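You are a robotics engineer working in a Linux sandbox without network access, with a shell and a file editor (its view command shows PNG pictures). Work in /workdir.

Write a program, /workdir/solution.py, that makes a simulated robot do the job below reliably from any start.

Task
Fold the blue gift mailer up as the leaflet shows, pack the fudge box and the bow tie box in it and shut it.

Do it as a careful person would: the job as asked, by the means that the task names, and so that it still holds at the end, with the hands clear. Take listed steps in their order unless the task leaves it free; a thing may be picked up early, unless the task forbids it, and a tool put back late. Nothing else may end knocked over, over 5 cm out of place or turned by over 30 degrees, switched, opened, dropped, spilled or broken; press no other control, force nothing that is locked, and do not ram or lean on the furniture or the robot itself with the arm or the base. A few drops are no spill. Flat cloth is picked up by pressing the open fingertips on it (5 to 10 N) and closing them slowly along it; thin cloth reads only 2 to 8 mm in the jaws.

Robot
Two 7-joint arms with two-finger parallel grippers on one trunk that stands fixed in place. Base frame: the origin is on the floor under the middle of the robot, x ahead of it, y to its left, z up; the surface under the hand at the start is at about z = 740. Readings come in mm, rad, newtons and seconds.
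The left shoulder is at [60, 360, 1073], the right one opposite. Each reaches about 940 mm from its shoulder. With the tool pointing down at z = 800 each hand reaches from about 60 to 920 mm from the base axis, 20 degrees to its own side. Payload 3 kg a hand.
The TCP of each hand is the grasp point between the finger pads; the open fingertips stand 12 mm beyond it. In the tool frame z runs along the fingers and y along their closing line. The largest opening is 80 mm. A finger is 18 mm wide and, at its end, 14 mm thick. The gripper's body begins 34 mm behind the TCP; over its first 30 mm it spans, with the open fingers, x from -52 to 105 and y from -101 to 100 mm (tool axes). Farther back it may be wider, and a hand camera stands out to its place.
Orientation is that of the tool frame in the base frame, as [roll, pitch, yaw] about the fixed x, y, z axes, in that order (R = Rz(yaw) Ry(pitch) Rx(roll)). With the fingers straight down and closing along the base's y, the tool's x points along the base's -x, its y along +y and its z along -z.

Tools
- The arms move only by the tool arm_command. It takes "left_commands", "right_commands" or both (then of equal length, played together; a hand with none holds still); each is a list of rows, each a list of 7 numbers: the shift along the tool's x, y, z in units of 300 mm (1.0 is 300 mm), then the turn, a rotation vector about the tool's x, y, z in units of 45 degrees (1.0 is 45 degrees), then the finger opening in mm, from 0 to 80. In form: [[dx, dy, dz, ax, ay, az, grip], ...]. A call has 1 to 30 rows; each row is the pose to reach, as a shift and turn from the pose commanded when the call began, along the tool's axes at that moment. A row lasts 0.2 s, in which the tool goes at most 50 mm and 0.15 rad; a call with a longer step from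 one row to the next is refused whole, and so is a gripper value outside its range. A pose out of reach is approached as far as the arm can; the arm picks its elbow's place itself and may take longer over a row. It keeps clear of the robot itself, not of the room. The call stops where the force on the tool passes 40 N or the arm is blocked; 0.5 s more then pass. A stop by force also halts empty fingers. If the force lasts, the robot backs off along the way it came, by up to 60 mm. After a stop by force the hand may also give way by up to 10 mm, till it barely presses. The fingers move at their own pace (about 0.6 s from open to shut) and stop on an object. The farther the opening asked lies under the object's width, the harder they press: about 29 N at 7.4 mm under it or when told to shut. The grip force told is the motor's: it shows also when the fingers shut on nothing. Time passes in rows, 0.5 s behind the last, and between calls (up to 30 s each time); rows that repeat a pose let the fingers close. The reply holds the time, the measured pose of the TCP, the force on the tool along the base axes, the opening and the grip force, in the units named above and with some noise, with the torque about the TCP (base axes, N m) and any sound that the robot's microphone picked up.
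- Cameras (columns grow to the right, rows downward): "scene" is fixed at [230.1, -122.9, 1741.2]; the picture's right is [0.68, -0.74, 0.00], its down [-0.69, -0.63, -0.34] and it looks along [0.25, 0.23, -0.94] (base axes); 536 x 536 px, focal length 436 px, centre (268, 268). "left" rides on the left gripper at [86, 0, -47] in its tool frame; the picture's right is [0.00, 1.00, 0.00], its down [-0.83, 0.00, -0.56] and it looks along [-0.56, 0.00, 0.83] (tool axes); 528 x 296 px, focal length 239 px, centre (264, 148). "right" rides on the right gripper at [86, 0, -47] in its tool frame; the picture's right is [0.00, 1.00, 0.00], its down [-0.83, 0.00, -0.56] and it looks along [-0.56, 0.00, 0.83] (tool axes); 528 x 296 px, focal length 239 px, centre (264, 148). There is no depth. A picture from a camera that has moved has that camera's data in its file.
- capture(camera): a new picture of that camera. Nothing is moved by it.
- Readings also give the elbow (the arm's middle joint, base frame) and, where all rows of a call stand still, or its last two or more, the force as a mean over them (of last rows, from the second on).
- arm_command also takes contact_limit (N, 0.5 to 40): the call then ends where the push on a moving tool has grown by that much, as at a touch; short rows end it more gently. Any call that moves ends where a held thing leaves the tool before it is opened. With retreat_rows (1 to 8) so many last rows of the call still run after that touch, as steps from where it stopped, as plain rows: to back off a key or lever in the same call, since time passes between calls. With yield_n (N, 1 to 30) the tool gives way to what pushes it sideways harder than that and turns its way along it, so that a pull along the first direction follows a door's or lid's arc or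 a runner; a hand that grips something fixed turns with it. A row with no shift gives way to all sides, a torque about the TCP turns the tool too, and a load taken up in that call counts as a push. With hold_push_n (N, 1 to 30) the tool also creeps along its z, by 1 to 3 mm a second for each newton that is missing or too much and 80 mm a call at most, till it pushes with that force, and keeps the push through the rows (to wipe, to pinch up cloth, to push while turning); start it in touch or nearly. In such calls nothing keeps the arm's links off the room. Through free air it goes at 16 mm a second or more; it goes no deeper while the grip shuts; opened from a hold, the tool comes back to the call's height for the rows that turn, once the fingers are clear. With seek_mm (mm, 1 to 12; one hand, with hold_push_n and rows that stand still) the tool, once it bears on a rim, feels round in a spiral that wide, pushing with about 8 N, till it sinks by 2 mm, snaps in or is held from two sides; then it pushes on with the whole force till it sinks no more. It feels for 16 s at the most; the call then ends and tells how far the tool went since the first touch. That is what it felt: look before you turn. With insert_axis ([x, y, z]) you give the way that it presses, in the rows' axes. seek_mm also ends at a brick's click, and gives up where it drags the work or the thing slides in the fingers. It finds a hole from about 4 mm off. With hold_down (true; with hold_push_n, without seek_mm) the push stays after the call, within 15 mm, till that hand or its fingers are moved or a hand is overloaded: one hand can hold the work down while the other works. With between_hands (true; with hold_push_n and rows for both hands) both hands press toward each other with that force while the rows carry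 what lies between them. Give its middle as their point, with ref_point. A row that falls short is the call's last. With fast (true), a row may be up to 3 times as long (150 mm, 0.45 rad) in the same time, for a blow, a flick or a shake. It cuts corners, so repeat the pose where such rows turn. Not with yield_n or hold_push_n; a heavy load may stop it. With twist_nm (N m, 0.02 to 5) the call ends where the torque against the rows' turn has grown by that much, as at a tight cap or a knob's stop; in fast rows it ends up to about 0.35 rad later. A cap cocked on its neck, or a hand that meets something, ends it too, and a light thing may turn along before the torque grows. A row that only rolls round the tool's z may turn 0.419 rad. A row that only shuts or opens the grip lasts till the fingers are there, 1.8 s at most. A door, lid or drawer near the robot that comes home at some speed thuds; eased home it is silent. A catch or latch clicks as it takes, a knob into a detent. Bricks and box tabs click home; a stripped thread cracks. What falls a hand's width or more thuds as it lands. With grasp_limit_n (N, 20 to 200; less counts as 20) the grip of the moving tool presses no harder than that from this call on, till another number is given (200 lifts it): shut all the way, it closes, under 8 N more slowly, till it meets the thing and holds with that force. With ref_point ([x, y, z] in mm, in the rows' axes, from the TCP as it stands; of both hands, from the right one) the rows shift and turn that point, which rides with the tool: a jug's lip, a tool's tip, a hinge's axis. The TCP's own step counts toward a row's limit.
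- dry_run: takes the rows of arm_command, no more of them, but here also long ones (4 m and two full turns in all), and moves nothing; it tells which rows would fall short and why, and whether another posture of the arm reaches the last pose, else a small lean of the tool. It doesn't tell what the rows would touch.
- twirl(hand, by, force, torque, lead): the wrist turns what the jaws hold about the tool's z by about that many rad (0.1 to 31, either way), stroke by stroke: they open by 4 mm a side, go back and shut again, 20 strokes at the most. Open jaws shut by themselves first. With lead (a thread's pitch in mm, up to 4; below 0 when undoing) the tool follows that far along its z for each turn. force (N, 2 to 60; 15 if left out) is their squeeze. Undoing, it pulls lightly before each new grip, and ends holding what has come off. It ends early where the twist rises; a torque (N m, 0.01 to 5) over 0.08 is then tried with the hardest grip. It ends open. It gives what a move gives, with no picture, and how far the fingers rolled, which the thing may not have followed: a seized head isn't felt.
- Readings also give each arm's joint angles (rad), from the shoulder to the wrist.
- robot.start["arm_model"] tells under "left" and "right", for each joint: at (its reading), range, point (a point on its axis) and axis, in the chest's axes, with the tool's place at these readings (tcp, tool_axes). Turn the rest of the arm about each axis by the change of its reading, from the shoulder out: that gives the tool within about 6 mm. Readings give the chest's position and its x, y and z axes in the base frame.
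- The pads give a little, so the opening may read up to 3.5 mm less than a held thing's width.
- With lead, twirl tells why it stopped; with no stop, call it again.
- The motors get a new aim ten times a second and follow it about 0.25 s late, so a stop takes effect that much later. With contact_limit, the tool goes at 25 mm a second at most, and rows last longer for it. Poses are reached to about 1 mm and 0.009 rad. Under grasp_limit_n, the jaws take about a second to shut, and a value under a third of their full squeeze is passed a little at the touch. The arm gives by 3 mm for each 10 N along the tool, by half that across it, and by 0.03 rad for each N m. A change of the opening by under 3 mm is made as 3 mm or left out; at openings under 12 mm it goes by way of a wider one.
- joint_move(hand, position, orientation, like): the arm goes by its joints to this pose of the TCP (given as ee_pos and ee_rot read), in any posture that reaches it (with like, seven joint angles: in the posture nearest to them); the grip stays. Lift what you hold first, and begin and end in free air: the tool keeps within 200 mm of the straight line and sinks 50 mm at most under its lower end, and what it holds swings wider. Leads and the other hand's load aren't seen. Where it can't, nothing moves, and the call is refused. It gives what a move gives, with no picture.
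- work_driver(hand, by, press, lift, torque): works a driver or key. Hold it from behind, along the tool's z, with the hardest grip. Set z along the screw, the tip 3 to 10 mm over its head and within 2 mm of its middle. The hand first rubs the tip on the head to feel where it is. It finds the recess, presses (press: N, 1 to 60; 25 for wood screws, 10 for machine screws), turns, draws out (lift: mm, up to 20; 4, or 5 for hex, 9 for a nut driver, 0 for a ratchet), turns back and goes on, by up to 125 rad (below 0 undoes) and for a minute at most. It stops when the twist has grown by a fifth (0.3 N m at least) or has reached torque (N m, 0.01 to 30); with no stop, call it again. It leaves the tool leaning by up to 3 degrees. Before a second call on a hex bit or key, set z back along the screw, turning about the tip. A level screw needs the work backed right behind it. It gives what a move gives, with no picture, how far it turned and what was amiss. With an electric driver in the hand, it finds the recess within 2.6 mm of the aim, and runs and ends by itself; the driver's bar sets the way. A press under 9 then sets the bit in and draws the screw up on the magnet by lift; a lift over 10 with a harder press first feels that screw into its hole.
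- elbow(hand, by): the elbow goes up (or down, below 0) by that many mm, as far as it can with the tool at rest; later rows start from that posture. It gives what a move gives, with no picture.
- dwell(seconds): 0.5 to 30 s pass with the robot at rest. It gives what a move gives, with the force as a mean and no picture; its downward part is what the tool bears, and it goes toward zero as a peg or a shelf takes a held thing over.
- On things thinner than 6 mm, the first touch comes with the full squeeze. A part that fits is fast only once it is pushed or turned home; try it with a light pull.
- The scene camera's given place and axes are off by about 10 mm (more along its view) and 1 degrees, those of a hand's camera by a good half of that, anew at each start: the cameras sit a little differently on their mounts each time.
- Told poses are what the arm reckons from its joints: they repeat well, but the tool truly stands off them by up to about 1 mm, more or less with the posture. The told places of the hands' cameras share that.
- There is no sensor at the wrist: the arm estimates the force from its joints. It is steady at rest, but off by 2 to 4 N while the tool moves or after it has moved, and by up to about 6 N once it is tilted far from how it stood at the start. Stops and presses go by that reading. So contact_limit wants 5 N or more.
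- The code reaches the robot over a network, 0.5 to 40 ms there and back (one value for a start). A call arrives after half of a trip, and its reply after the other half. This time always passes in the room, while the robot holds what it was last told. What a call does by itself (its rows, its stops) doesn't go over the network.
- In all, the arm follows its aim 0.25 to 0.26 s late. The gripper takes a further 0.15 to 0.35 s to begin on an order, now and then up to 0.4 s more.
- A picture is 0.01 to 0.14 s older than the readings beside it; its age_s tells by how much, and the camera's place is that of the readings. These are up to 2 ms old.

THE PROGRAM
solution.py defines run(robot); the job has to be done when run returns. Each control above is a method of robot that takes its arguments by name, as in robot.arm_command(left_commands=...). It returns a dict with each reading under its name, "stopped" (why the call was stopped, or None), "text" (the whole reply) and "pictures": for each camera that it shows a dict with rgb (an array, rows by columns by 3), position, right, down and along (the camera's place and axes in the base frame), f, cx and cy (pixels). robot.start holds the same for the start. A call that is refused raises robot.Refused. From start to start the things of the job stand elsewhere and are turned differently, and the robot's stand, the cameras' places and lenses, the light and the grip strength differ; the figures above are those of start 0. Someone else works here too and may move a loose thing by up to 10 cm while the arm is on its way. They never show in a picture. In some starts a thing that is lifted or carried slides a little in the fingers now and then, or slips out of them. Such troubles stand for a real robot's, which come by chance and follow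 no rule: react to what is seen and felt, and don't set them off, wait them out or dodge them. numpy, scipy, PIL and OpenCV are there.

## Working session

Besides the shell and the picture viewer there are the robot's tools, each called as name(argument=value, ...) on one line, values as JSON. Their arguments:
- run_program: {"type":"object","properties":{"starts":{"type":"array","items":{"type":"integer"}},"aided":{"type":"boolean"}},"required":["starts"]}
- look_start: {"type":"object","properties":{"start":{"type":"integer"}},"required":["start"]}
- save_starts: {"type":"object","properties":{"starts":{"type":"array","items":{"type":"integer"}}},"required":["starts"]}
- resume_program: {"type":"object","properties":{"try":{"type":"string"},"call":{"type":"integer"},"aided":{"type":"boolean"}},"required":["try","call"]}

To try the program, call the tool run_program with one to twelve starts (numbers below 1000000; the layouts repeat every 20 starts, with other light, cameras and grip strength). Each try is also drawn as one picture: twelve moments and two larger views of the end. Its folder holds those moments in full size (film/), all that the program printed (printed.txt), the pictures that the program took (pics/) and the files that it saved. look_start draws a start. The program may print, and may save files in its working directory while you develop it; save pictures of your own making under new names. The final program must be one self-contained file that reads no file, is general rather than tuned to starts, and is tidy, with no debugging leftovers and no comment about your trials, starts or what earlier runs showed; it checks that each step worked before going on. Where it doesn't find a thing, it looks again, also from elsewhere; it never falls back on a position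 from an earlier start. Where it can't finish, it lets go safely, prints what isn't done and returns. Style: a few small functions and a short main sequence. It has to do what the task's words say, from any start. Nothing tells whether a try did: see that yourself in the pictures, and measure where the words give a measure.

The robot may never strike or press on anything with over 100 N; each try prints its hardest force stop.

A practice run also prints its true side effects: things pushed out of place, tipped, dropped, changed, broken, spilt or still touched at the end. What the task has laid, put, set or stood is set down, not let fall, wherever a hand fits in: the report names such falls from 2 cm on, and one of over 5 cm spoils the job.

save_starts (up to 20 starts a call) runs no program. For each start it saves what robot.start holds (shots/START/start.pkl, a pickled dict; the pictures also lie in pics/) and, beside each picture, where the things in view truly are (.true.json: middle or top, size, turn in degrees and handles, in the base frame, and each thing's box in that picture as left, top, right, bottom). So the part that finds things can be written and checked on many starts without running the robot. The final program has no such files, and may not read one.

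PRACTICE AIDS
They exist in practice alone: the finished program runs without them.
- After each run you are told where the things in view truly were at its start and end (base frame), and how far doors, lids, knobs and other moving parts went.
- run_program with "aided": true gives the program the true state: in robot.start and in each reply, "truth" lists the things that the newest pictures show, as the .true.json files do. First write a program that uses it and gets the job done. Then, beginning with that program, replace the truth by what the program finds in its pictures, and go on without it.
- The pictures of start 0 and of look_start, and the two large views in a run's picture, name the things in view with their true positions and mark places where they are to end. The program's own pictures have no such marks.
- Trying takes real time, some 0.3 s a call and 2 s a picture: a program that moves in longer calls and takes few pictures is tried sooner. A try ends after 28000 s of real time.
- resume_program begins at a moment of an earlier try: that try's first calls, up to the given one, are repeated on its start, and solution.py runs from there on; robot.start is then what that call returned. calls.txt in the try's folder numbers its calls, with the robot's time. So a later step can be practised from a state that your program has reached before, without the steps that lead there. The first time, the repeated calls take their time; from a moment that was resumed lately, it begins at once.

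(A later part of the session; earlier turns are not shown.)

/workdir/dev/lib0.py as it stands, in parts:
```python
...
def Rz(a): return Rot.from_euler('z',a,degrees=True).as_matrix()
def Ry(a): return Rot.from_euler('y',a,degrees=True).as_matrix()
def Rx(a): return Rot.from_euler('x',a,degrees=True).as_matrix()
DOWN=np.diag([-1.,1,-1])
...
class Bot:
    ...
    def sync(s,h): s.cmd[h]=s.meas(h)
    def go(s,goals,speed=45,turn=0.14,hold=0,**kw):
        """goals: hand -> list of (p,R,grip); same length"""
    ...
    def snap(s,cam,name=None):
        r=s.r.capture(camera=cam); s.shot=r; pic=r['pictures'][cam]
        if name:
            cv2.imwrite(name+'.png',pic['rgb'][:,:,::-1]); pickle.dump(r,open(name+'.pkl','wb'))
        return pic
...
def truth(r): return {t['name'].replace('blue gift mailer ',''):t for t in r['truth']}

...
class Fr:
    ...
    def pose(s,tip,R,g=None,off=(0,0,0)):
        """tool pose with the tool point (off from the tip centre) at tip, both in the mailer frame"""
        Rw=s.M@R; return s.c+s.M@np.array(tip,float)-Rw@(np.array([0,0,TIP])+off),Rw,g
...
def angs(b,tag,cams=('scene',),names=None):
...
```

View /workdir/pics/a.png

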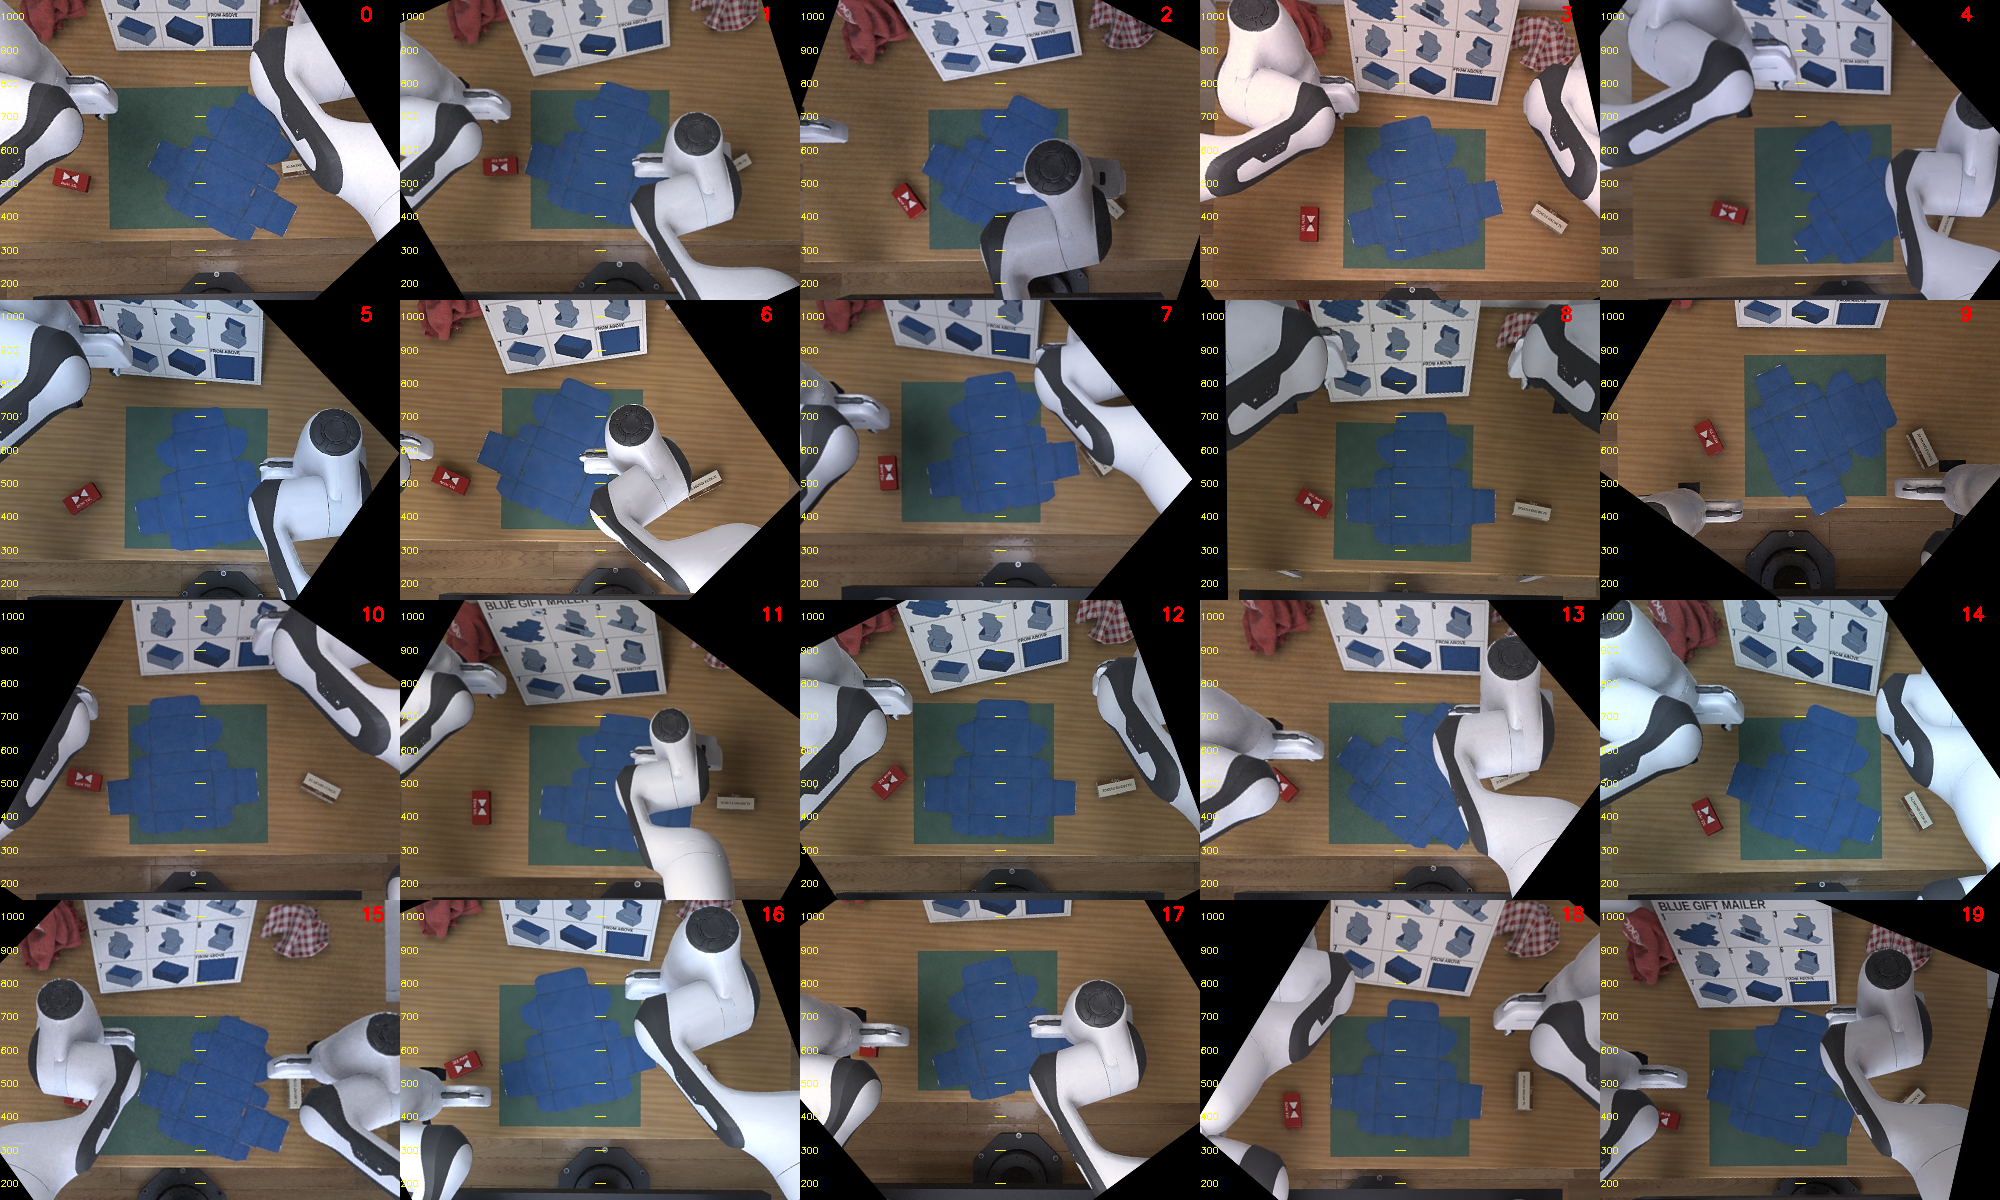

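```bash
cd /workdir && cat dev/lib0.py && cat dev/x5.py
```

```text
import numpy as np, cv2, pickle
from scipy.spatial.transform import Rotation as Rot, Slerp
np.set_printoptions(precision=1,suppress=True,linewidth=200)
def unit(v):
    v=np.asarray(v,float); return v/np.linalg.norm(v)
def Rz(a): return Rot.from_euler('z',a,degrees=True).as_matrix()
def Ry(a): return Rot.from_euler('y',a,degrees=True).as_matrix()
def Rx(a): return Rot.from_euler('x',a,degrees=True).as_matrix()
DOWN=np.diag([-1.,1,-1])
CAM_P=np.array([86.,0,-47]); CAM_R=np.array([[0,1,0],[-0.83,0,-0.56],[-0.56,0,0.83]]).T
CAM_R=Rot.from_matrix(CAM_R).as_matrix()
H=('left','right')
class Bot:
    def __init__(s,robot):
        s.r=robot; s.last=robot.start; s.cmd={}; s.grip={}
        for h in H: s.sync(h); s.grip[h]=min(80,s.last[h+'_width'])
    def meas(s,h):
        return np.array(s.last[h+'_ee_pos'],float),Rot.from_euler('xyz',s.last[h+'_ee_rot']).as_matrix()
    def sync(s,h): s.cmd[h]=s.meas(h)
    def go(s,goals,speed=45,turn=0.14,hold=0,**kw):
        """goals: hand -> list of (p,R,grip); same length"""
        n=len(next(iter(goals.values())))
        rows={h:[] for h in goals}
        cur={h:s.cmd[h]+(s.grip[h],) for h in goals}
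        for i in range(n):
            nxt={}
            k=1
            for h in goals:
                p,R,g=goals[h][i]
                p=cur[h][0] if p is None else np.array(p,float); R=cur[h][1] if R is None else R; g=cur[h][2] if g is None else g
                nxt[h]=(p,R,g)
                k=max(k,np.linalg.norm(p-cur[h][0])/speed,Rot.from_matrix(cur[h][1].T@R).magnitude()/turn)
            k=int(np.ceil(k-1e-6))
            for h in goals:
                p0,R0,g0=cur[h]; p,R,g=nxt[h]; rv=Rot.from_matrix(R0.T@R).as_rotvec()
                for j in range(1,k+1):
                    rows[h].append((p0+(p-p0)*j/k,R0@Rot.from_rotvec(rv*j/k).as_matrix(),g))
            cur=nxt
        for h in goals: rows[h]+=[rows[h][-1]]*hold
        N=len(next(iter(rows.values())))
        for a in range(0,N,30):
            args={}
            for h in goals:
                p0,R0=s.cmd[h]
                args[h+'_commands']=[[float(x) for x in np.r_[R0.T@(p-p0)/300,Rot.from_matrix(R0.T@R).as_rotvec()/(np.pi/4),g]] for p,R,g in rows[h][a:a+30]]
            s.last=s.r.arm_command(**args,**kw)
            for h in goals:
                p,R,g=rows[h][a:a+30][-1]; s.cmd[h]=(p,R); s.grip[h]=g
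            note=[l for l in s.last['text'].split('\n') if l.split(':')[0] not in s.last and not l.startswith('stopped')] + [f'{k}={v}' for k,v in s.last.items() if not any(w in k for w in ('left','right','chest','clock','text','stopped','truth','pictures'))]
            if note: print('NOTE',' | '.join(note)[:300])
            if s.last['stopped']:
                print('STOP',s.last['stopped'][:150])
                for h in goals: s.sync(h)
                break
        return s.last
    def mv(s,h,p=None,R=None,g=None,**kw): return s.go({h:[(p,R,g)]},**kw)
    def snap(s,cam,name=None):
        r=s.r.capture(camera=cam); s.shot=r; pic=r['pictures'][cam]
        if name:
            cv2.imwrite(name+'.png',pic['rgb'][:,:,::-1]); pickle.dump(r,open(name+'.pkl','wb'))
        return pic
    def show(s,tag=''):
        for h in H:
            p,R=s.meas(h)
            print(tag,h,'t',s.last['clock'],'p',p,'err',p-s.cmd[h][0],'F',s.last[h+'_force'],'w',s.last[h+'_width'])
def truth(r): return {t['name'].replace('blue gift mailer ',''):t for t in r['truth']}

TIP=12.
class Fr:
    def __init__(s,c,yaw): s.c=np.array([c[0],c[1],740.]); s.M=Rz(yaw)
    def pose(s,tip,R,g=None,off=(0,0,0)):
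        """tool pose with the tool point (off from the tip centre) at tip, both in the mailer frame"""
        Rw=s.M@R; return s.c+s.M@np.array(tip,float)-Rw@(np.array([0,0,TIP])+off),Rw,g
    def loc(s,b,h):
        p,R=b.meas(h); return s.M.T@(p+R[:,2]*TIP-s.c)
def angs(b,tag,cams=('scene',),names=None):
    T={}
    for c in cams:
        b.snap(c); T.update(truth(b.shot))
    m=T.get('blue gift mailer')
    short=lambda n:''.join(w[0] for w in n.split())
    print(tag,m and (m['centre'],m['yaw'],m['tilt']),' '.join(f"{short(n)}={t['now']:.0f}" for n,t in sorted(T.items()) if 'now' in t and abs(t['now'])>0.5))
    return T
def run(robot):
    b=Bot(robot); m=truth(robot.start)['blue gift mailer']; F=Fr(m['centre'],m['yaw']+90)
    for s,fl,ho in ((-1,'right','left'),(1,'left','right')):
        RL=Rx(20*s)@Rz(90*s)@DOWN
        hold=lambda z,y=10*s:F.pose([0,y,z],RL,60,off=(9,0,0))
        if s<0: pad=lambda y,z:F.pose([0,y*s,z],Rx(3.5)@DOWN,80,off=(0,-40,0))
        else: pad=lambda y,z:F.pose([0,y*s,z],Rz(-90)@DOWN,0,off=(-9,0,0))
        b.go({ho:[F.pose([0,-150*s,150],RL,60)],fl:[pad(260,150)]})
        b.go({ho:[hold(20)],fl:[pad(232,15)]},speed=25)
        b.go({ho:[hold(-4)],fl:[pad(232,0)]},speed=3,hold=2); b.show()
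        r=b.go({fl:[pad(219,0)]},speed=2,hold=2); print(F.loc(b,fl),r[fl+'_force'],F.loc(b,ho),r[ho+'_force'])
        R=219-160
        arc=lambda a:pad(160+(R-a*.03)*np.cos(np.radians(a)),(R+4)*np.sin(np.radians(a)))
        for A in ((5,10,15,20),(25,30,35,40),(45,50,55,60)):
            r=b.go({fl:[arc(a) for a in A]},speed=6); print(F.loc(b,fl),r[fl+'_force'],r[ho+'_force'])
            angs(b,f'a{A[-1]}',(fl,))
        b.go({fl:[pad(215,70)]},speed=10); b.go({fl:[pad(250,70)]},speed=10); angs(b,'free',(fl,))
        b.r.dwell(seconds=10); angs(b,'10s',(fl,))
        b.go({ho:[F.pose([0,-150*s,150],RL,60)],fl:[pad(260,150)]})
        m=angs(b,'end')['blue gift mailer']; F=Fr(m['centre'],m['yaw']+90)
```

```bash
cd /workdir && cat dev/model.py && cat rect.py && cat mont.py && ls runs shots/0 shots/0/pics && cat shots/0/pics/000_scene.true.json | head -c 3500
```

```text
import numpy as np
from scipy.spatial.transform import Rotation as Rot
from scipy.spatial import cKDTree, ConvexHull
def mir(p): return [(x,-y) for x,y in p]
def flipx(p): return [(-x,y) for x,y in p]
def sym(p): return p+mir(p)[::-1]
EAR=[(58.5,89.8),(58.5,138),(60.5,140),(102,140),(115.5,117),(117.5,89.8)]
WING=[(121.5,82),(127,97),(134,108),(146,120),(168,134),(204,134),(221,82)]
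PAN={'floor':(None,None,None,sym([(-56.6,93.3),(56.6,93.3)])),
 'fw':('floor',(-56.6,0),(0,1),sym([(-56.6,89.8),(-119.4,89.8)])),
 'bw':('floor',(56.6,0),(0,-1),sym([(56.6,89.8),(119.4,89.8)])),
 'l':('bw',(119.4,0),(0,-1),sym([(119.4,82),(228.8,82)])),
 'tf':('l',(228.8,0),(0,-1),sym([(228.8,76),(265,76),(279,70),(285.5,56)]))}
for s,n,f in((1,'l',lambda p:p),(-1,'r',mir)):
    PAN[n+'fe']=('fw',(0,89.8*s),(s,0),f(flipx(EAR))); PAN[n+'be']=('bw',(0,89.8*s),(s,0),f(EAR))
    PAN[n+'lw']=('l',(0,82*s),(s,0),f(WING))
    PAN[n+'ow']=('floor',(0,93.3*s),(s,0),f([(-57.5,93.3),(57.5,93.3),(57.5,156.2),(-57.5,156.2)]))
    PAN[n+'wt']=(n+'ow',(0,156.2*s),(s,0),f([(-54,156.2),(54,156.2),(54,163.2),(-54,163.2)]))
    PAN[n+'iw']=(n+'wt',(0,163.2*s),(s,0),f([(-53.5,163.2),(53.5,163.2),(50.5,223),(-50.5,223)]))
def frames(A):
    T={}
    for n,(par,piv,ax,poly) in PAN.items():
        if par is None: T[n]=(np.eye(3),np.zeros(3)); continue
        R=Rot.from_rotvec(np.radians(A.get(n,0))*np.array([*ax,0.])).as_matrix(); p=np.array([*piv,1.5])
        R0,t0=T[par]; T[n]=(R0@R,R0@(p-R@p)+t0)
    return T
def polys(A):
    T=frames(A); return {n:np.array([(x,y,1.5) for x,y in PAN[n][3]])@T[n][0].T+T[n][1] for n in PAN}
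def fill(P,step=3):
    out=[]
    for i in range(1,len(P)-1):
        a,b,c=P[0],P[i],P[i+1]; k=int(max(np.linalg.norm(b-a),np.linalg.norm(c-a),np.linalg.norm(c-b))/step)+1
        u,v=np.meshgrid(np.arange(k+1)/k,np.arange(k+1)/k); m=u+v<=1+1e-9
        out.append(a+u[m][:,None]*(b-a)+v[m][:,None]*(c-a))
    return np.vstack(out)
def boxpts(*sl):
    return np.array([(x,y,z) for (x0,x1,y0,y1,z) in sl for x in (x0,x1) for y in (y0,y1)],float)
def hand(w):
    h=w/2; P={}
    for s,n in((1,'f+'),(-1,'f-')):
        P[n]=boxpts((-9,9,s*h,s*(h+14),12),(-9,9,s*h,s*(h+14),-7),(-10.5,10.5,s*h,s*(h+26),-25),(-10.5,10.5,s*h,s*(h+26),-34))
    P['body']=boxpts((-20,20,-95,95,-34),(-30,30,-102,102,-55),(-32,32,-102,102,-100))
    P['block']=boxpts((-52,-26,-19,19,-46),(-52,-26,-19,19,-90))
    P['cam']=np.array([(x,y,z) for x,z in((72,-58),(90,-43),(108,-68),(90,-84)) for y in(-18,18)],float)
    P['strut']=np.array([(x,y,z) for x,z in((30,-92),(30,-106),(84,-68),(84,-80)) for y in(-6,6)],float)
    P['wrist']=np.array([(r*np.cos(a),r*np.sin(a),z) for r,z in((45,-100),(48,-190),(58,-200),(58,-300)) for a in np.arange(12)*np.pi/6])
    return P
_c={}
def hulls(w):
    w=round(w)
    if w not in _c:
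        _c[w]={}
        for n,p in hand(w).items():
            H=ConvexHull(p); _c[w][n]=(H.equations,np.vstack([fill(p[t],5) for t in H.simplices]))
    return _c[w]
def dist(pose,pts):
    """approx signed distance of each hand part to points"""
    p,R,w=pose; q=(pts-p)@R
    return {n:(q@E[:,:3].T+E[:,3]).max(1).min() for n,(E,_) in hulls(w).items()}
def report(pose,A=None,other=None,lim=6):
    p,R,w=pose; out=[]
    for n,v in hand(w).items():
        z=(v@R.T+p)[:,2].min()
        if z<lim: out.append(f'{n}/table {z:.0f}')
    if A is not None:
        for k,P in polys(A).items():
            for n,d in dist(pose,fill(P)).items():
                if d-1.5<lim and P[:,2].max()>3: out.append(f'{n}/{k} {d-1.5:.0f}')
    if other is not None:
        for k,(_,S) in hulls(other[2]).items():
            for n,d in dist(pose,S@other[1].T+other[0]).items():
                if d<lim+6: out.append(f'{n}/H.{k} {d:.0f}')
    return out
import numpy as np,cv2,pickle,sys
def proj(pic,P):
    d=P-np.array(pic['position']); z=d@np.array(pic['along'])
    return pic['cx']+pic['f']*(d@np.array(pic['right']))/z, pic['cy']+pic['f']*(d@np.array(pic['down']))/z
def rect(pic,c,yaw,z,xr=(-140,310),yr=(-250,250),s=3):
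    a=np.radians(yaw); X,Y=np.meshgrid(np.arange(xr[1],xr[0],-1/s),np.arange(yr[1],yr[0],-1/s),indexing='ij')
    P=np.stack([c[0]+X*np.cos(a)-Y*np.sin(a),c[1]+X*np.sin(a)+Y*np.cos(a),0*X+z],-1)
    u,v=proj(pic,P)
    return cv2.remap(pic['rgb'],(u-.5).astype('f4'),(v-.5).astype('f4'),cv2.INTER_CUBIC)
if __name__=='__main__':
    a=pickle.load(open('runs/002_start10/top5.pkl','rb'))['pictures']['right']
    b=pickle.load(open('runs/002_start10/top2.pkl','rb'))['pictures']['right']
    A=rect(a,(468,47),5,742.5);B=rect(b,(468,47),5,742.5)
    im=B.copy(); im[(310-60)*3:]=A[(310-60)*3:]
    im=np.clip(im*1.7,0,255).astype('u1')
    for x in range(-140,311,20):
        cv2.line(im,(0,(310-x)*3),(15,(310-x)*3),(255,255,0)); cv2.putText(im,str(x),(15,(310-x)*3+4),0,.4,(255,255,0))
    for y in range(-240,241,20):
        cv2.putText(im,str(y),((250-y)*3-10,12),0,.4,(255,255,0))
        for x in range(-140,311,20): cv2.circle(im,((250-y)*3,(310-x)*3),1,(255,255,0),-1)
    cv2.imwrite('pics/a.png',im[:,:,::-1])
import sys
from PIL import Image
# usage: mont.py out cols scale rot files...
out,cols,sc,rot=sys.argv[1],int(sys.argv[2]),float(sys.argv[3]),int(sys.argv[4])
ims=[Image.open(f).convert('RGB').rotate(rot) for f in sys.argv[5:]]
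ims=[i.resize((int(i.width*sc),int(i.height*sc)),Image.LANCZOS) for i in ims]
w=max(i.width for i in ims);h=max(i.height for i in ims)
W=Image.new('RGB',(w*cols,h*((len(ims)+cols-1)//cols)))
for k,i in enumerate(ims): W.paste(i,(w*(k%cols),h*(k//cols)))
W.save(out)
runs:
002_start10
003_start12
004_start12
005_start12
006_start12
007_start12
008_start12
009_start12
010_start12
011_start12
012_start12
013_start12

shots/0:
pics
start.pkl

shots/0/pics:
000_left.json
000_left.png
000_left.true.json
000_right.json
000_right.png
000_right.true.json
000_scene.json
000_scene.png
000_scene.true.json
{"time_s": 0.0, "things": [{"name": "blue gift mailer", "centre": [477.0, -78.0, 741.0], "size": [186.0, 113.0, 3.0], "yaw": -117.0, "tilt": 0, "foot_top_z": [740.0, 743.0], "box": [286, 279, 364, 370]}, {"name": "fudge box", "centre": [532.0, -311.0, 749.0], "size": [110.0, 45.0, 18.0], "yaw": -83.0, "tilt": 0, "foot_top_z": [740.0, 758.0], "box": [394, 350, 427, 388]}, {"name": "blue gift mailer inside", "top": [480.0, -80.0, 743.0], "size": [142.0, 86.0], "yaw": -117.0}, {"name": "bow tie box", "centre": [506.0, 366.0, 749.0], "size": [100.0, 50.0, 18.0], "yaw": -104.0, "tilt": 0, "foot_top_z": [740.0, 758.0], "box": [177, 180, 215, 221]}, {"name": "blue gift mailer left inner wall", "centre": [565.0, 95.0, 741.0], "handles": [[575.0, 116.0, 741.0]], "moves": "turns", "axis": [0.89, -0.45, 0.0], "pivot": [551.0, 68.0, 741.0], "now": 0.0, "shut_open": [90.0, 0.0], "box": [268, 233, 317, 269]}, {"name": "blue gift mailer right lid wing", "centre": [585.0, -251.0, 741.0], "handles": [[585.0, -276.0, 741.0]], "moves": "turns", "axis": [-0.89, 0.45, 0.0], "pivot": [594.0, -229.0, 741.0], "now": 0.0, "shut_open": [90.0, 0.0], "box": [388, 321, 429, 351]}, {"name": "blue gift mailer left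 wall top", "centre": [549.0, 65.0, 741.0], "moves": "turns", "axis": [0.89, -0.45, 0.0], "pivot": [548.0, 61.0, 741.0], "now": 0.0, "shut_open": [90.0, 0.0], "box": [276, 254, 318, 271]}, {"name": "blue gift mailer left outer wall", "centre": [533.0, 34.0, 741.0], "moves": "turns", "axis": [0.89, -0.45, 0.0], "pivot": [519.0, 5.0, 741.0], "now": -0.0, "shut_open": [90.0, 0.0], "box": [276, 255, 330, 295]}, {"name": "blue gift mailer lid", "centre": [632.0, -157.0, 741.0], "moves": "turns", "axis": [-0.45, -0.89, 0.0], "pivot": [583.0, -132.0, 741.0], "now": -0.0, "shut_open": [90.0, 0.0], "box": [356, 258, 429, 337]}, {"name": "blue gift mailer right back ear", "centre": [502.0, -220.0, 741.0], "handles": [[490.0, -235.0, 741.0]], "moves": "turns", "axis": [-0.89, 0.45, 0.0], "pivot": [515.0, -198.0, 741.0], "now": 0.0, "shut_open": [90.0, 0.0], "box": [364, 341, 392, 371]}, {"name": "blue gift mailer left front ear", "centre": [452.0, 64.0, 741.0], "handles": [[464.0, 80.0, 741.0]], "moves": "turns", "axis": [0.89, -0.45, 0.0], "pivot": [438.0, 43.0, 741.0], "now": -0.0, "shut_open": [90.0, 0.0], "box": [259, 278, 285, 306]}, {"name": "blue gift mailer tuck flap", "centre": [706.0, -194.0, 741.0], "handles": [[724.0, -204.0, 741.0]], "moves": "turns", "axis": [-0.45, -0.89, 0.0], "pivot": [681.0, -182.0, 741.0], "now": 0.0, "shut_open": [90.0, 0.0], "box": [398, 254, 431, 318]}, {"name": "blue gift mailer back wall", "centre": [555.0, -118.0, 741.0], "moves": "turns", "axis": [-0.45, -0.89, 0.0], "pivot": [527.0, -103.0, 741.0], "now": -0.0, "shut_open": [90.0, 0.0], "box": [330, 271, 388, 350]}, {"name": "blue gift mailer left back ear", "centre": [606.0, -15.0, 741.0], "handles": [[611.0, 4.0, 741.0]], "moves": "turns", "axis": [0.89, -0.45, 0.0], "pivot": [597.0, -38.0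, 741.0], "now": 0.0, "shut_open": [90.0, 0.0], "box": [323, 255, 353, 279]}, {"name": "blue gift mailer right outer wall", "centre": [420.0, -189.0, 741.0], "moves": "turns", "axis": [-0.89, 0.45, 0.0], "pivot": [434.0, -161.0, 741.0], "now": -0.0, "shut_open": [90.0, 0.0], "box": [318, 352, 377, 398]}, {"name": "blue gift mailer right wall top", "centre": [404.0, -220.0, 741.0], "moves": "turns", "axis": [-0.89, 0.45, 0.0], "pivot": [406.0, -217.0, 741.0], "now": 0.0, "shut_open": [90.0,
```

```bash
cd /workdir && ls runs/002_start10 runs/002_start10/pics | head -50; python3 -c "
import pickle,cv2
" 
```

```text
runs/002_start10:
calls.txt
film
film.png
leaf_-10_-140.pkl
leaf_-10_-140.png
leaf_-10_0.pkl
leaf_-10_0.png
leaf_-10_140.pkl
leaf_-10_140.png
leaf_-95_-140.pkl
leaf_-95_-140.png
leaf_-95_0.pkl
leaf_-95_0.png
leaf_-95_140.pkl
leaf_-95_140.png
leaf_70_-140.pkl
leaf_70_-140.png
leaf_70_0.pkl
leaf_70_0.png
leaf_70_140.pkl
leaf_70_140.png
pics
printed.txt
scene0.pkl
scene0.png
solution.py
top0.pkl
top0.png
top1.pkl
top1.png
top2.pkl
top2.png
top3.pkl
top3.png
top4.pkl
top4.png
top5.pkl
top5.png
top6.pkl
top6.png
top7.pkl
top7.png
top8.pkl
top8.png

runs/002_start10/pics:
000_left.json
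000_left.png
000_right.json
```

View /workdir/start0/pics/000_scene.png

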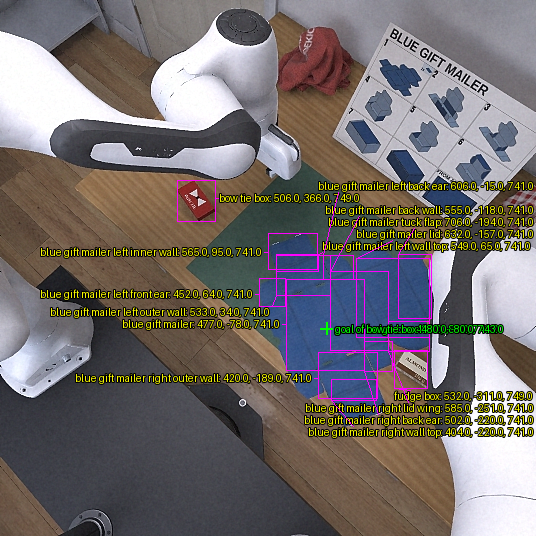

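```bash
cd /workdir && ls pics; python3 mont.py pics/a.png 2 1.4 0 runs/002_start10/leaf_70_140.png runs/002_start10/leaf_70_-140.png runs/002_start10/leaf_-10_140.png runs/002_start10/leaf_-10_-140.png runs/002_start10/leaf_-95_140.png runs/002_start10/leaf_-95_-140.png
```

```text
a.png
b.png
c.png
m0.png
m1.png
m2.png
m3.png
```

View /workdir/pics/a.png

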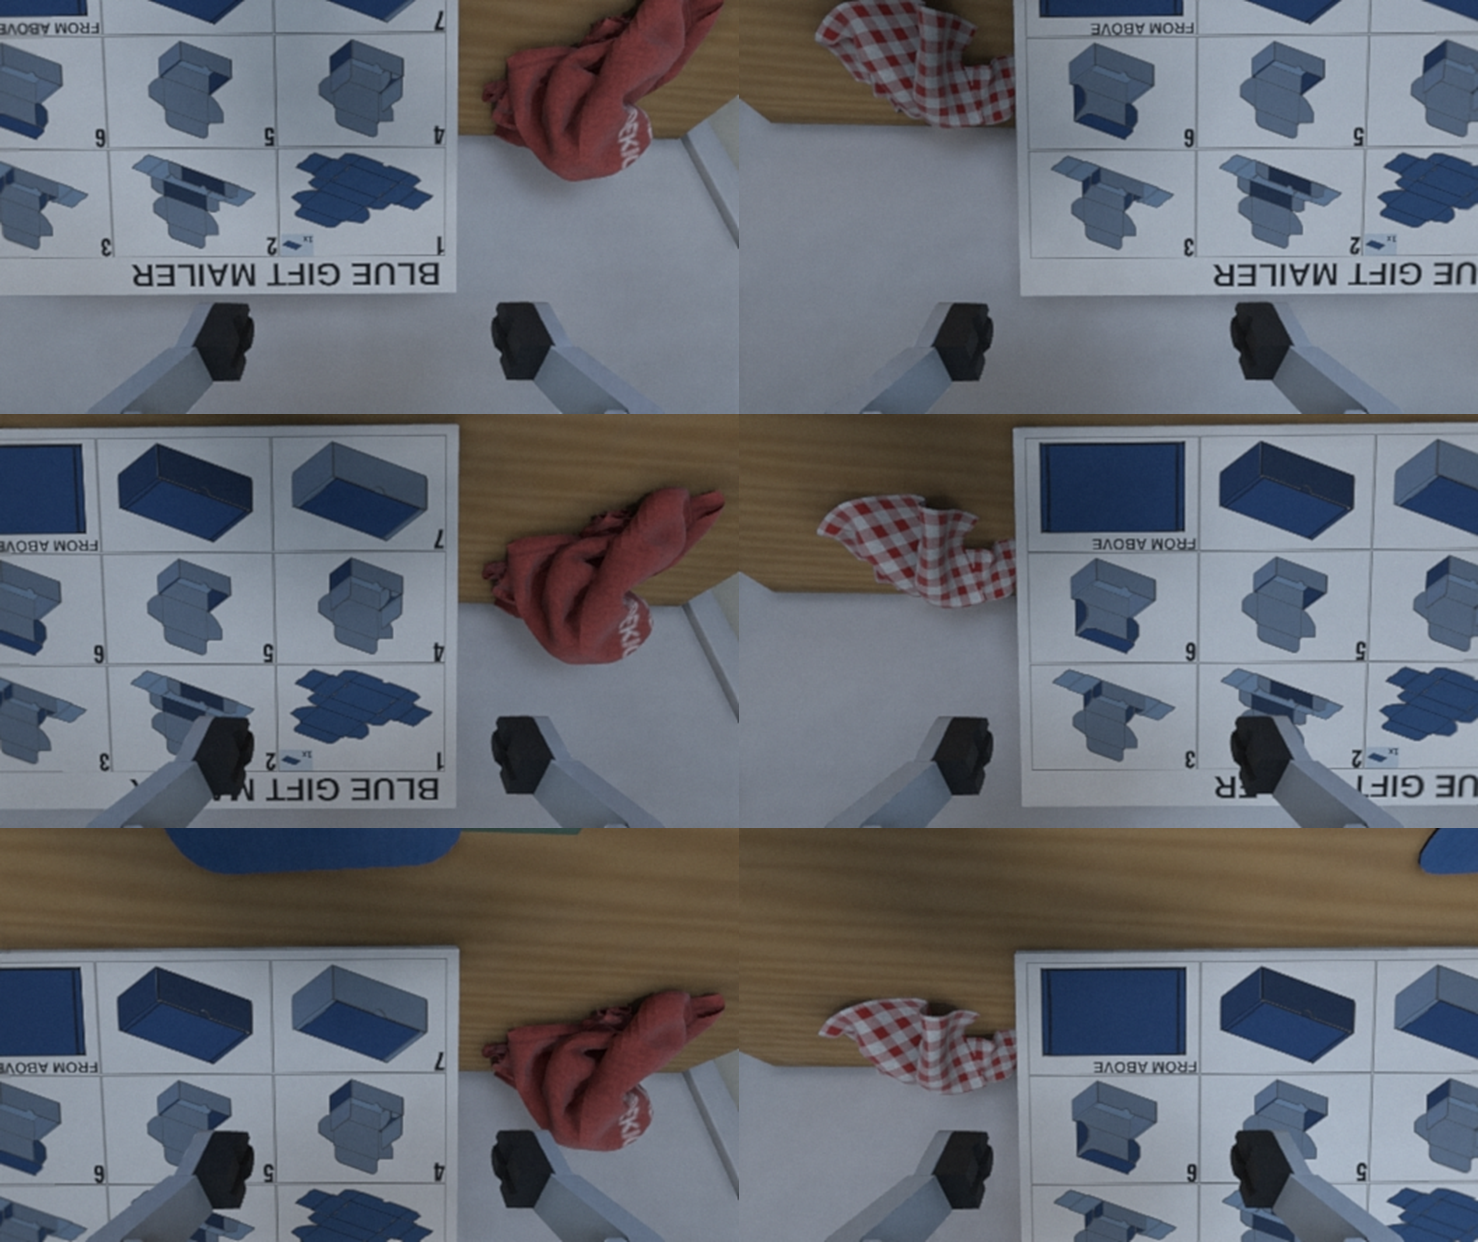

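```bash
cd /workdir
python3 - <<'EOF'
import json
for s in range(20):
    T={t['name']:t for t in json.load(open(f'/workdir/shots/{s}/pics/000_scene.true.json'))['things']}
    m=T.get('blue gift mailer'); f=T.get('fudge box'); b=T.get('bow tie box')
    print(s,m and (m['centre'][:2],(m['yaw']+90+180)%360-180),f and (f['centre'][:2],f['yaw']),b and (b['centre'][:2],b['yaw']))
EOF
python3 - <<'EOF'
import re
s=open('/workdir/dev/lib0.py').read()
s=s.replace("'truth','pictures'))]","'truth','pictures','stops so far'))]")
s+='''
def tool(cam,lx=0,ly=0): return Rx(-ly)@Ry(lx)@Rz(cam)@DOWN
def finger(F,pt,R,w,side,out=0,ox=0):
    """pose with the pad corner (or `out` mm outside it) of the finger lying toward `side` at pt"""
    k=np.sign((R.T@np.array(side,float))[1]); return F.pose(pt,R,w,off=(ox,k*(w/2+out),0))
def cs(a): return np.cos(np.radians(a)),np.sin(np.radians(a))
def frame(b):
    b.snap('scene'); m=truth(b.shot)['blue gift mailer']; return Fr(m['centre'],m['yaw']+90)
def force(b,F,h): return F.M.T@np.array(b.last[h+'_force'])
def flip_arc(L,a,r_end):
    """pad corner (distance from hinge along the flat panel, height) for panel angle a"""
    c,s=cs(a)
    if a<=45: return (L-4-.03*a)*c,L*s-.7*(1-a/45)
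    if a<=90:
        t=(a-45)/45; return (L-5.4*(1-t))*c+1.5*t,L*.707+(r_end+1.5-L*.707)*t
    return r_end*c+1.5*s,1.5+r_end*s-1.5*c
'''
open('/workdir/dev/lib0.py','w').write(s)
EOF
cat > dev/y1.py <<'EOF'
def hold(b,F,h,x,y,z=-7):
    s=1 if h=='left' else -1; R=tool(-90*s,ly=23*s)
    return lambda zz=z:F.pose([x,y,zz],R,70,off=(9,0,0))
def front(b):
    F=frame(b); H_=hold(b,F,'left',0,180); R=tool(90,lx=-3.5)
    pad=lambda u,z:finger(F,[-56.6-u,76,z],R,80,(-1,0,0))
    b.go({'left':[H_(150)],'right':[finger(F,[-130,0,150],R,80,(-1,0,0))]})
    b.go({'left':[H_(20)],'right':[pad(72,15)]},speed=25); b.sync('left'); b.sync('right')
    b.go({'left':[H_()],'right':[pad(72,-.7)]},speed=4,hold=2); print('down',force(b,F,'left'),force(b,F,'right'))
    b.go({'right':[pad(*flip_arc(62.8,0,50))]},speed=2,hold=2); print('pre',force(b,F,'left'),force(b,F,'right')); angs(b,'pre',('right',))
    for A in (range(5,50,5),range(50,95,10),(100,110,120,130,137)):
        b.go({'right':[pad(*flip_arc(62.8,a,50)) for a in A]},speed=7); print(force(b,F,'right')); angs(b,f'a{A[-1]}',('right',))
    b.go({'right':[pad(*flip_arc(62.8,a,50)) for a in (120,100,80)]+[pad(30,55),pad(30,120)]},speed=15); angs(b,'free',('right','scene'))
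    b.go({'left':[H_(20),H_(120)]},speed=25)
def chain(t1,t2,t3,g=42):
    p=np.array([56.6,1.5])+62.8*np.array(cs(t1))+109.4*np.array(cs(t1+t2))+g*np.array(cs(t1+t2+t3))
    return p,t1+t2+t3
def back(b):
    F=frame(b); H_=hold(b,F,'left',170,55); R=tool(90,lx=3.5); Y=-25
    pad=lambda u,z,R=R,w=80:finger(F,[228.8+u,Y,z],R,w,(1,0,0))
    b.go({'left':[H_(120)],'right':[pad(66,120)]})
    b.go({'left':[H_(20)],'right':[pad(66,15)]},speed=25); b.sync('left'); b.sync('right')
    b.go({'left':[H_()],'right':[pad(66,-.7)]},speed=4,hold=2); print('down',force(b,F,'left'),force(b,F,'right'))
    b.go({'right':[pad(*flip_arc(56.7,0,40))]},speed=2,hold=2); print('pre',force(b,F,'left'),force(b,F,'right')); angs(b,'pre',('right',))
    b.go({'right':[pad(*flip_arc(56.7,a,40)) for a in range(5,80,5)]},speed=7); angs(b,'a75',('right',))
    def grip(t1,t2,t3,w=0):
        p,f=chain(t1,t2,t3,40); return F.pose([p[0],Y,p[1]],tool(90,lx=90-f),w)
    p,f=chain(0,0,80,40); R2=tool(90,lx=10)
    b.go({'right':[finger(F,[p[0]+1.5,Y,p[1]],R2,w,(1,0,0)) for w in (80,68,56,44,32,20,12)]+[grip(0,0,80)]},speed=10,hold=5,grasp_limit_n=20)
    print('w',b.last['right_width'],force(b,F,'right')); angs(b,'pinch',('right',))
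    H2=hold(b,F,'left',0,180)
    b.go({'left':[H_(30)]},speed=10); b.go({'left':[hold(b,F,'left',170,200)(40),H2(30)]},speed=35); b.go({'left':[H2()]},speed=5,hold=1)
    for seg in (((5,8,70),(15,15,55),(30,18,40),(45,18,30)),((60,18,20),(75,18,10),(90,18,0)),((90,18,-15),),((90,18,-30),)):
        b.go({'right':[grip(*t) for t in seg]},speed=15,turn=.08,hold=1); print(seg[-1],force(b,F,'right'),b.last['right_ft_torque']); angs(b,'',('right','scene'))
        if b.last['stopped']: break
def run(robot):
    b=Bot(robot); front(b); back(b)
EOF
cat dev/lib0.py dev/y1.py > solution.py
```

```text
0 ([477.0, -78.0], -27.0) ([532.0, -311.0], -83.0) ([506.0, 366.0], -104.0)
1 ([513.0, -3.0], -16.0) ([547.0, -395.0], 120.0) ([548.0, 296.0], 93.0)
2 ([488.0, 8.0], -27.0) ([451.0, -329.0], 45.0) ([455.0, 265.0], -144.0)
3 ([424.0, -82.0], 14.0) ([415.0, -450.0], 57.0) ([388.0, 256.0], 179.0)
4 ([419.0, -171.0], 32.0) ([389.0, -419.0], 160.0) ([418.0, 235.0], 73.0)
5 ([440.0, -50.0], 11.0) ([471.0, -379.0], 122.0) ([454.0, 330.0], -56.0)
6 ([523.0, 156.0], -22.0) ([493.0, -289.0], -62.0) ([500.0, 455.0], -113.0)
7 ([519.0, 3.0], 9.0) ([550.0, -272.0], -144.0) ([505.0, 345.0], -176.0)
8 ([428.0, -54.0], 1.0) ([421.0, -389.0], 80.0) ([427.0, 271.0], 61.0)
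9 ([628.0, -5.0], -66.0) ([601.0, -362.0], -154.0) ([634.0, 264.0], 26.0)
10 ([468.0, 47.0], 5.0) ([472.0, -365.0], -118.0) ([503.0, 340.0], -101.0)
11 ([427.0, -53.0], -6.0) ([455.0, -409.0], 88.0) ([430.0, 345.0], -179.0)
12 ([453.0, 1.0], -2.0) ([481.0, -343.0], 102.0) ([493.0, 328.0], 135.0)
13 ([464.0, -21.0], -36.0) ([513.0, -327.0], 113.0) ([484.0, 348.0], -133.0)
14 ([426.0, -29.0], -20.0) ([396.0, -361.0], -150.0) ([388.0, 252.0], -155.0)
15 ([443.0, -29.0], -21.0) ([507.0, -274.0], 2.0) ([479.0, 362.0], 79.0)
16 ([539.0, 74.0], 12.0) ([486.0, -300.0], 15.0) ([541.0, 413.0], 114.0)
17 ([572.0, -14.0], 15.0) ([664.0, -316.0], 167.0) ([611.0, 401.0], -5.0)
18 ([440.0, -21.0], -4.0) ([455.0, -371.0], -1.0) ([396.0, 322.0], -176.0)
19 ([457.0, 39.0], -15.0) ([448.0, -346.0], 135.0) ([407.0, 399.0], 77.0)
```

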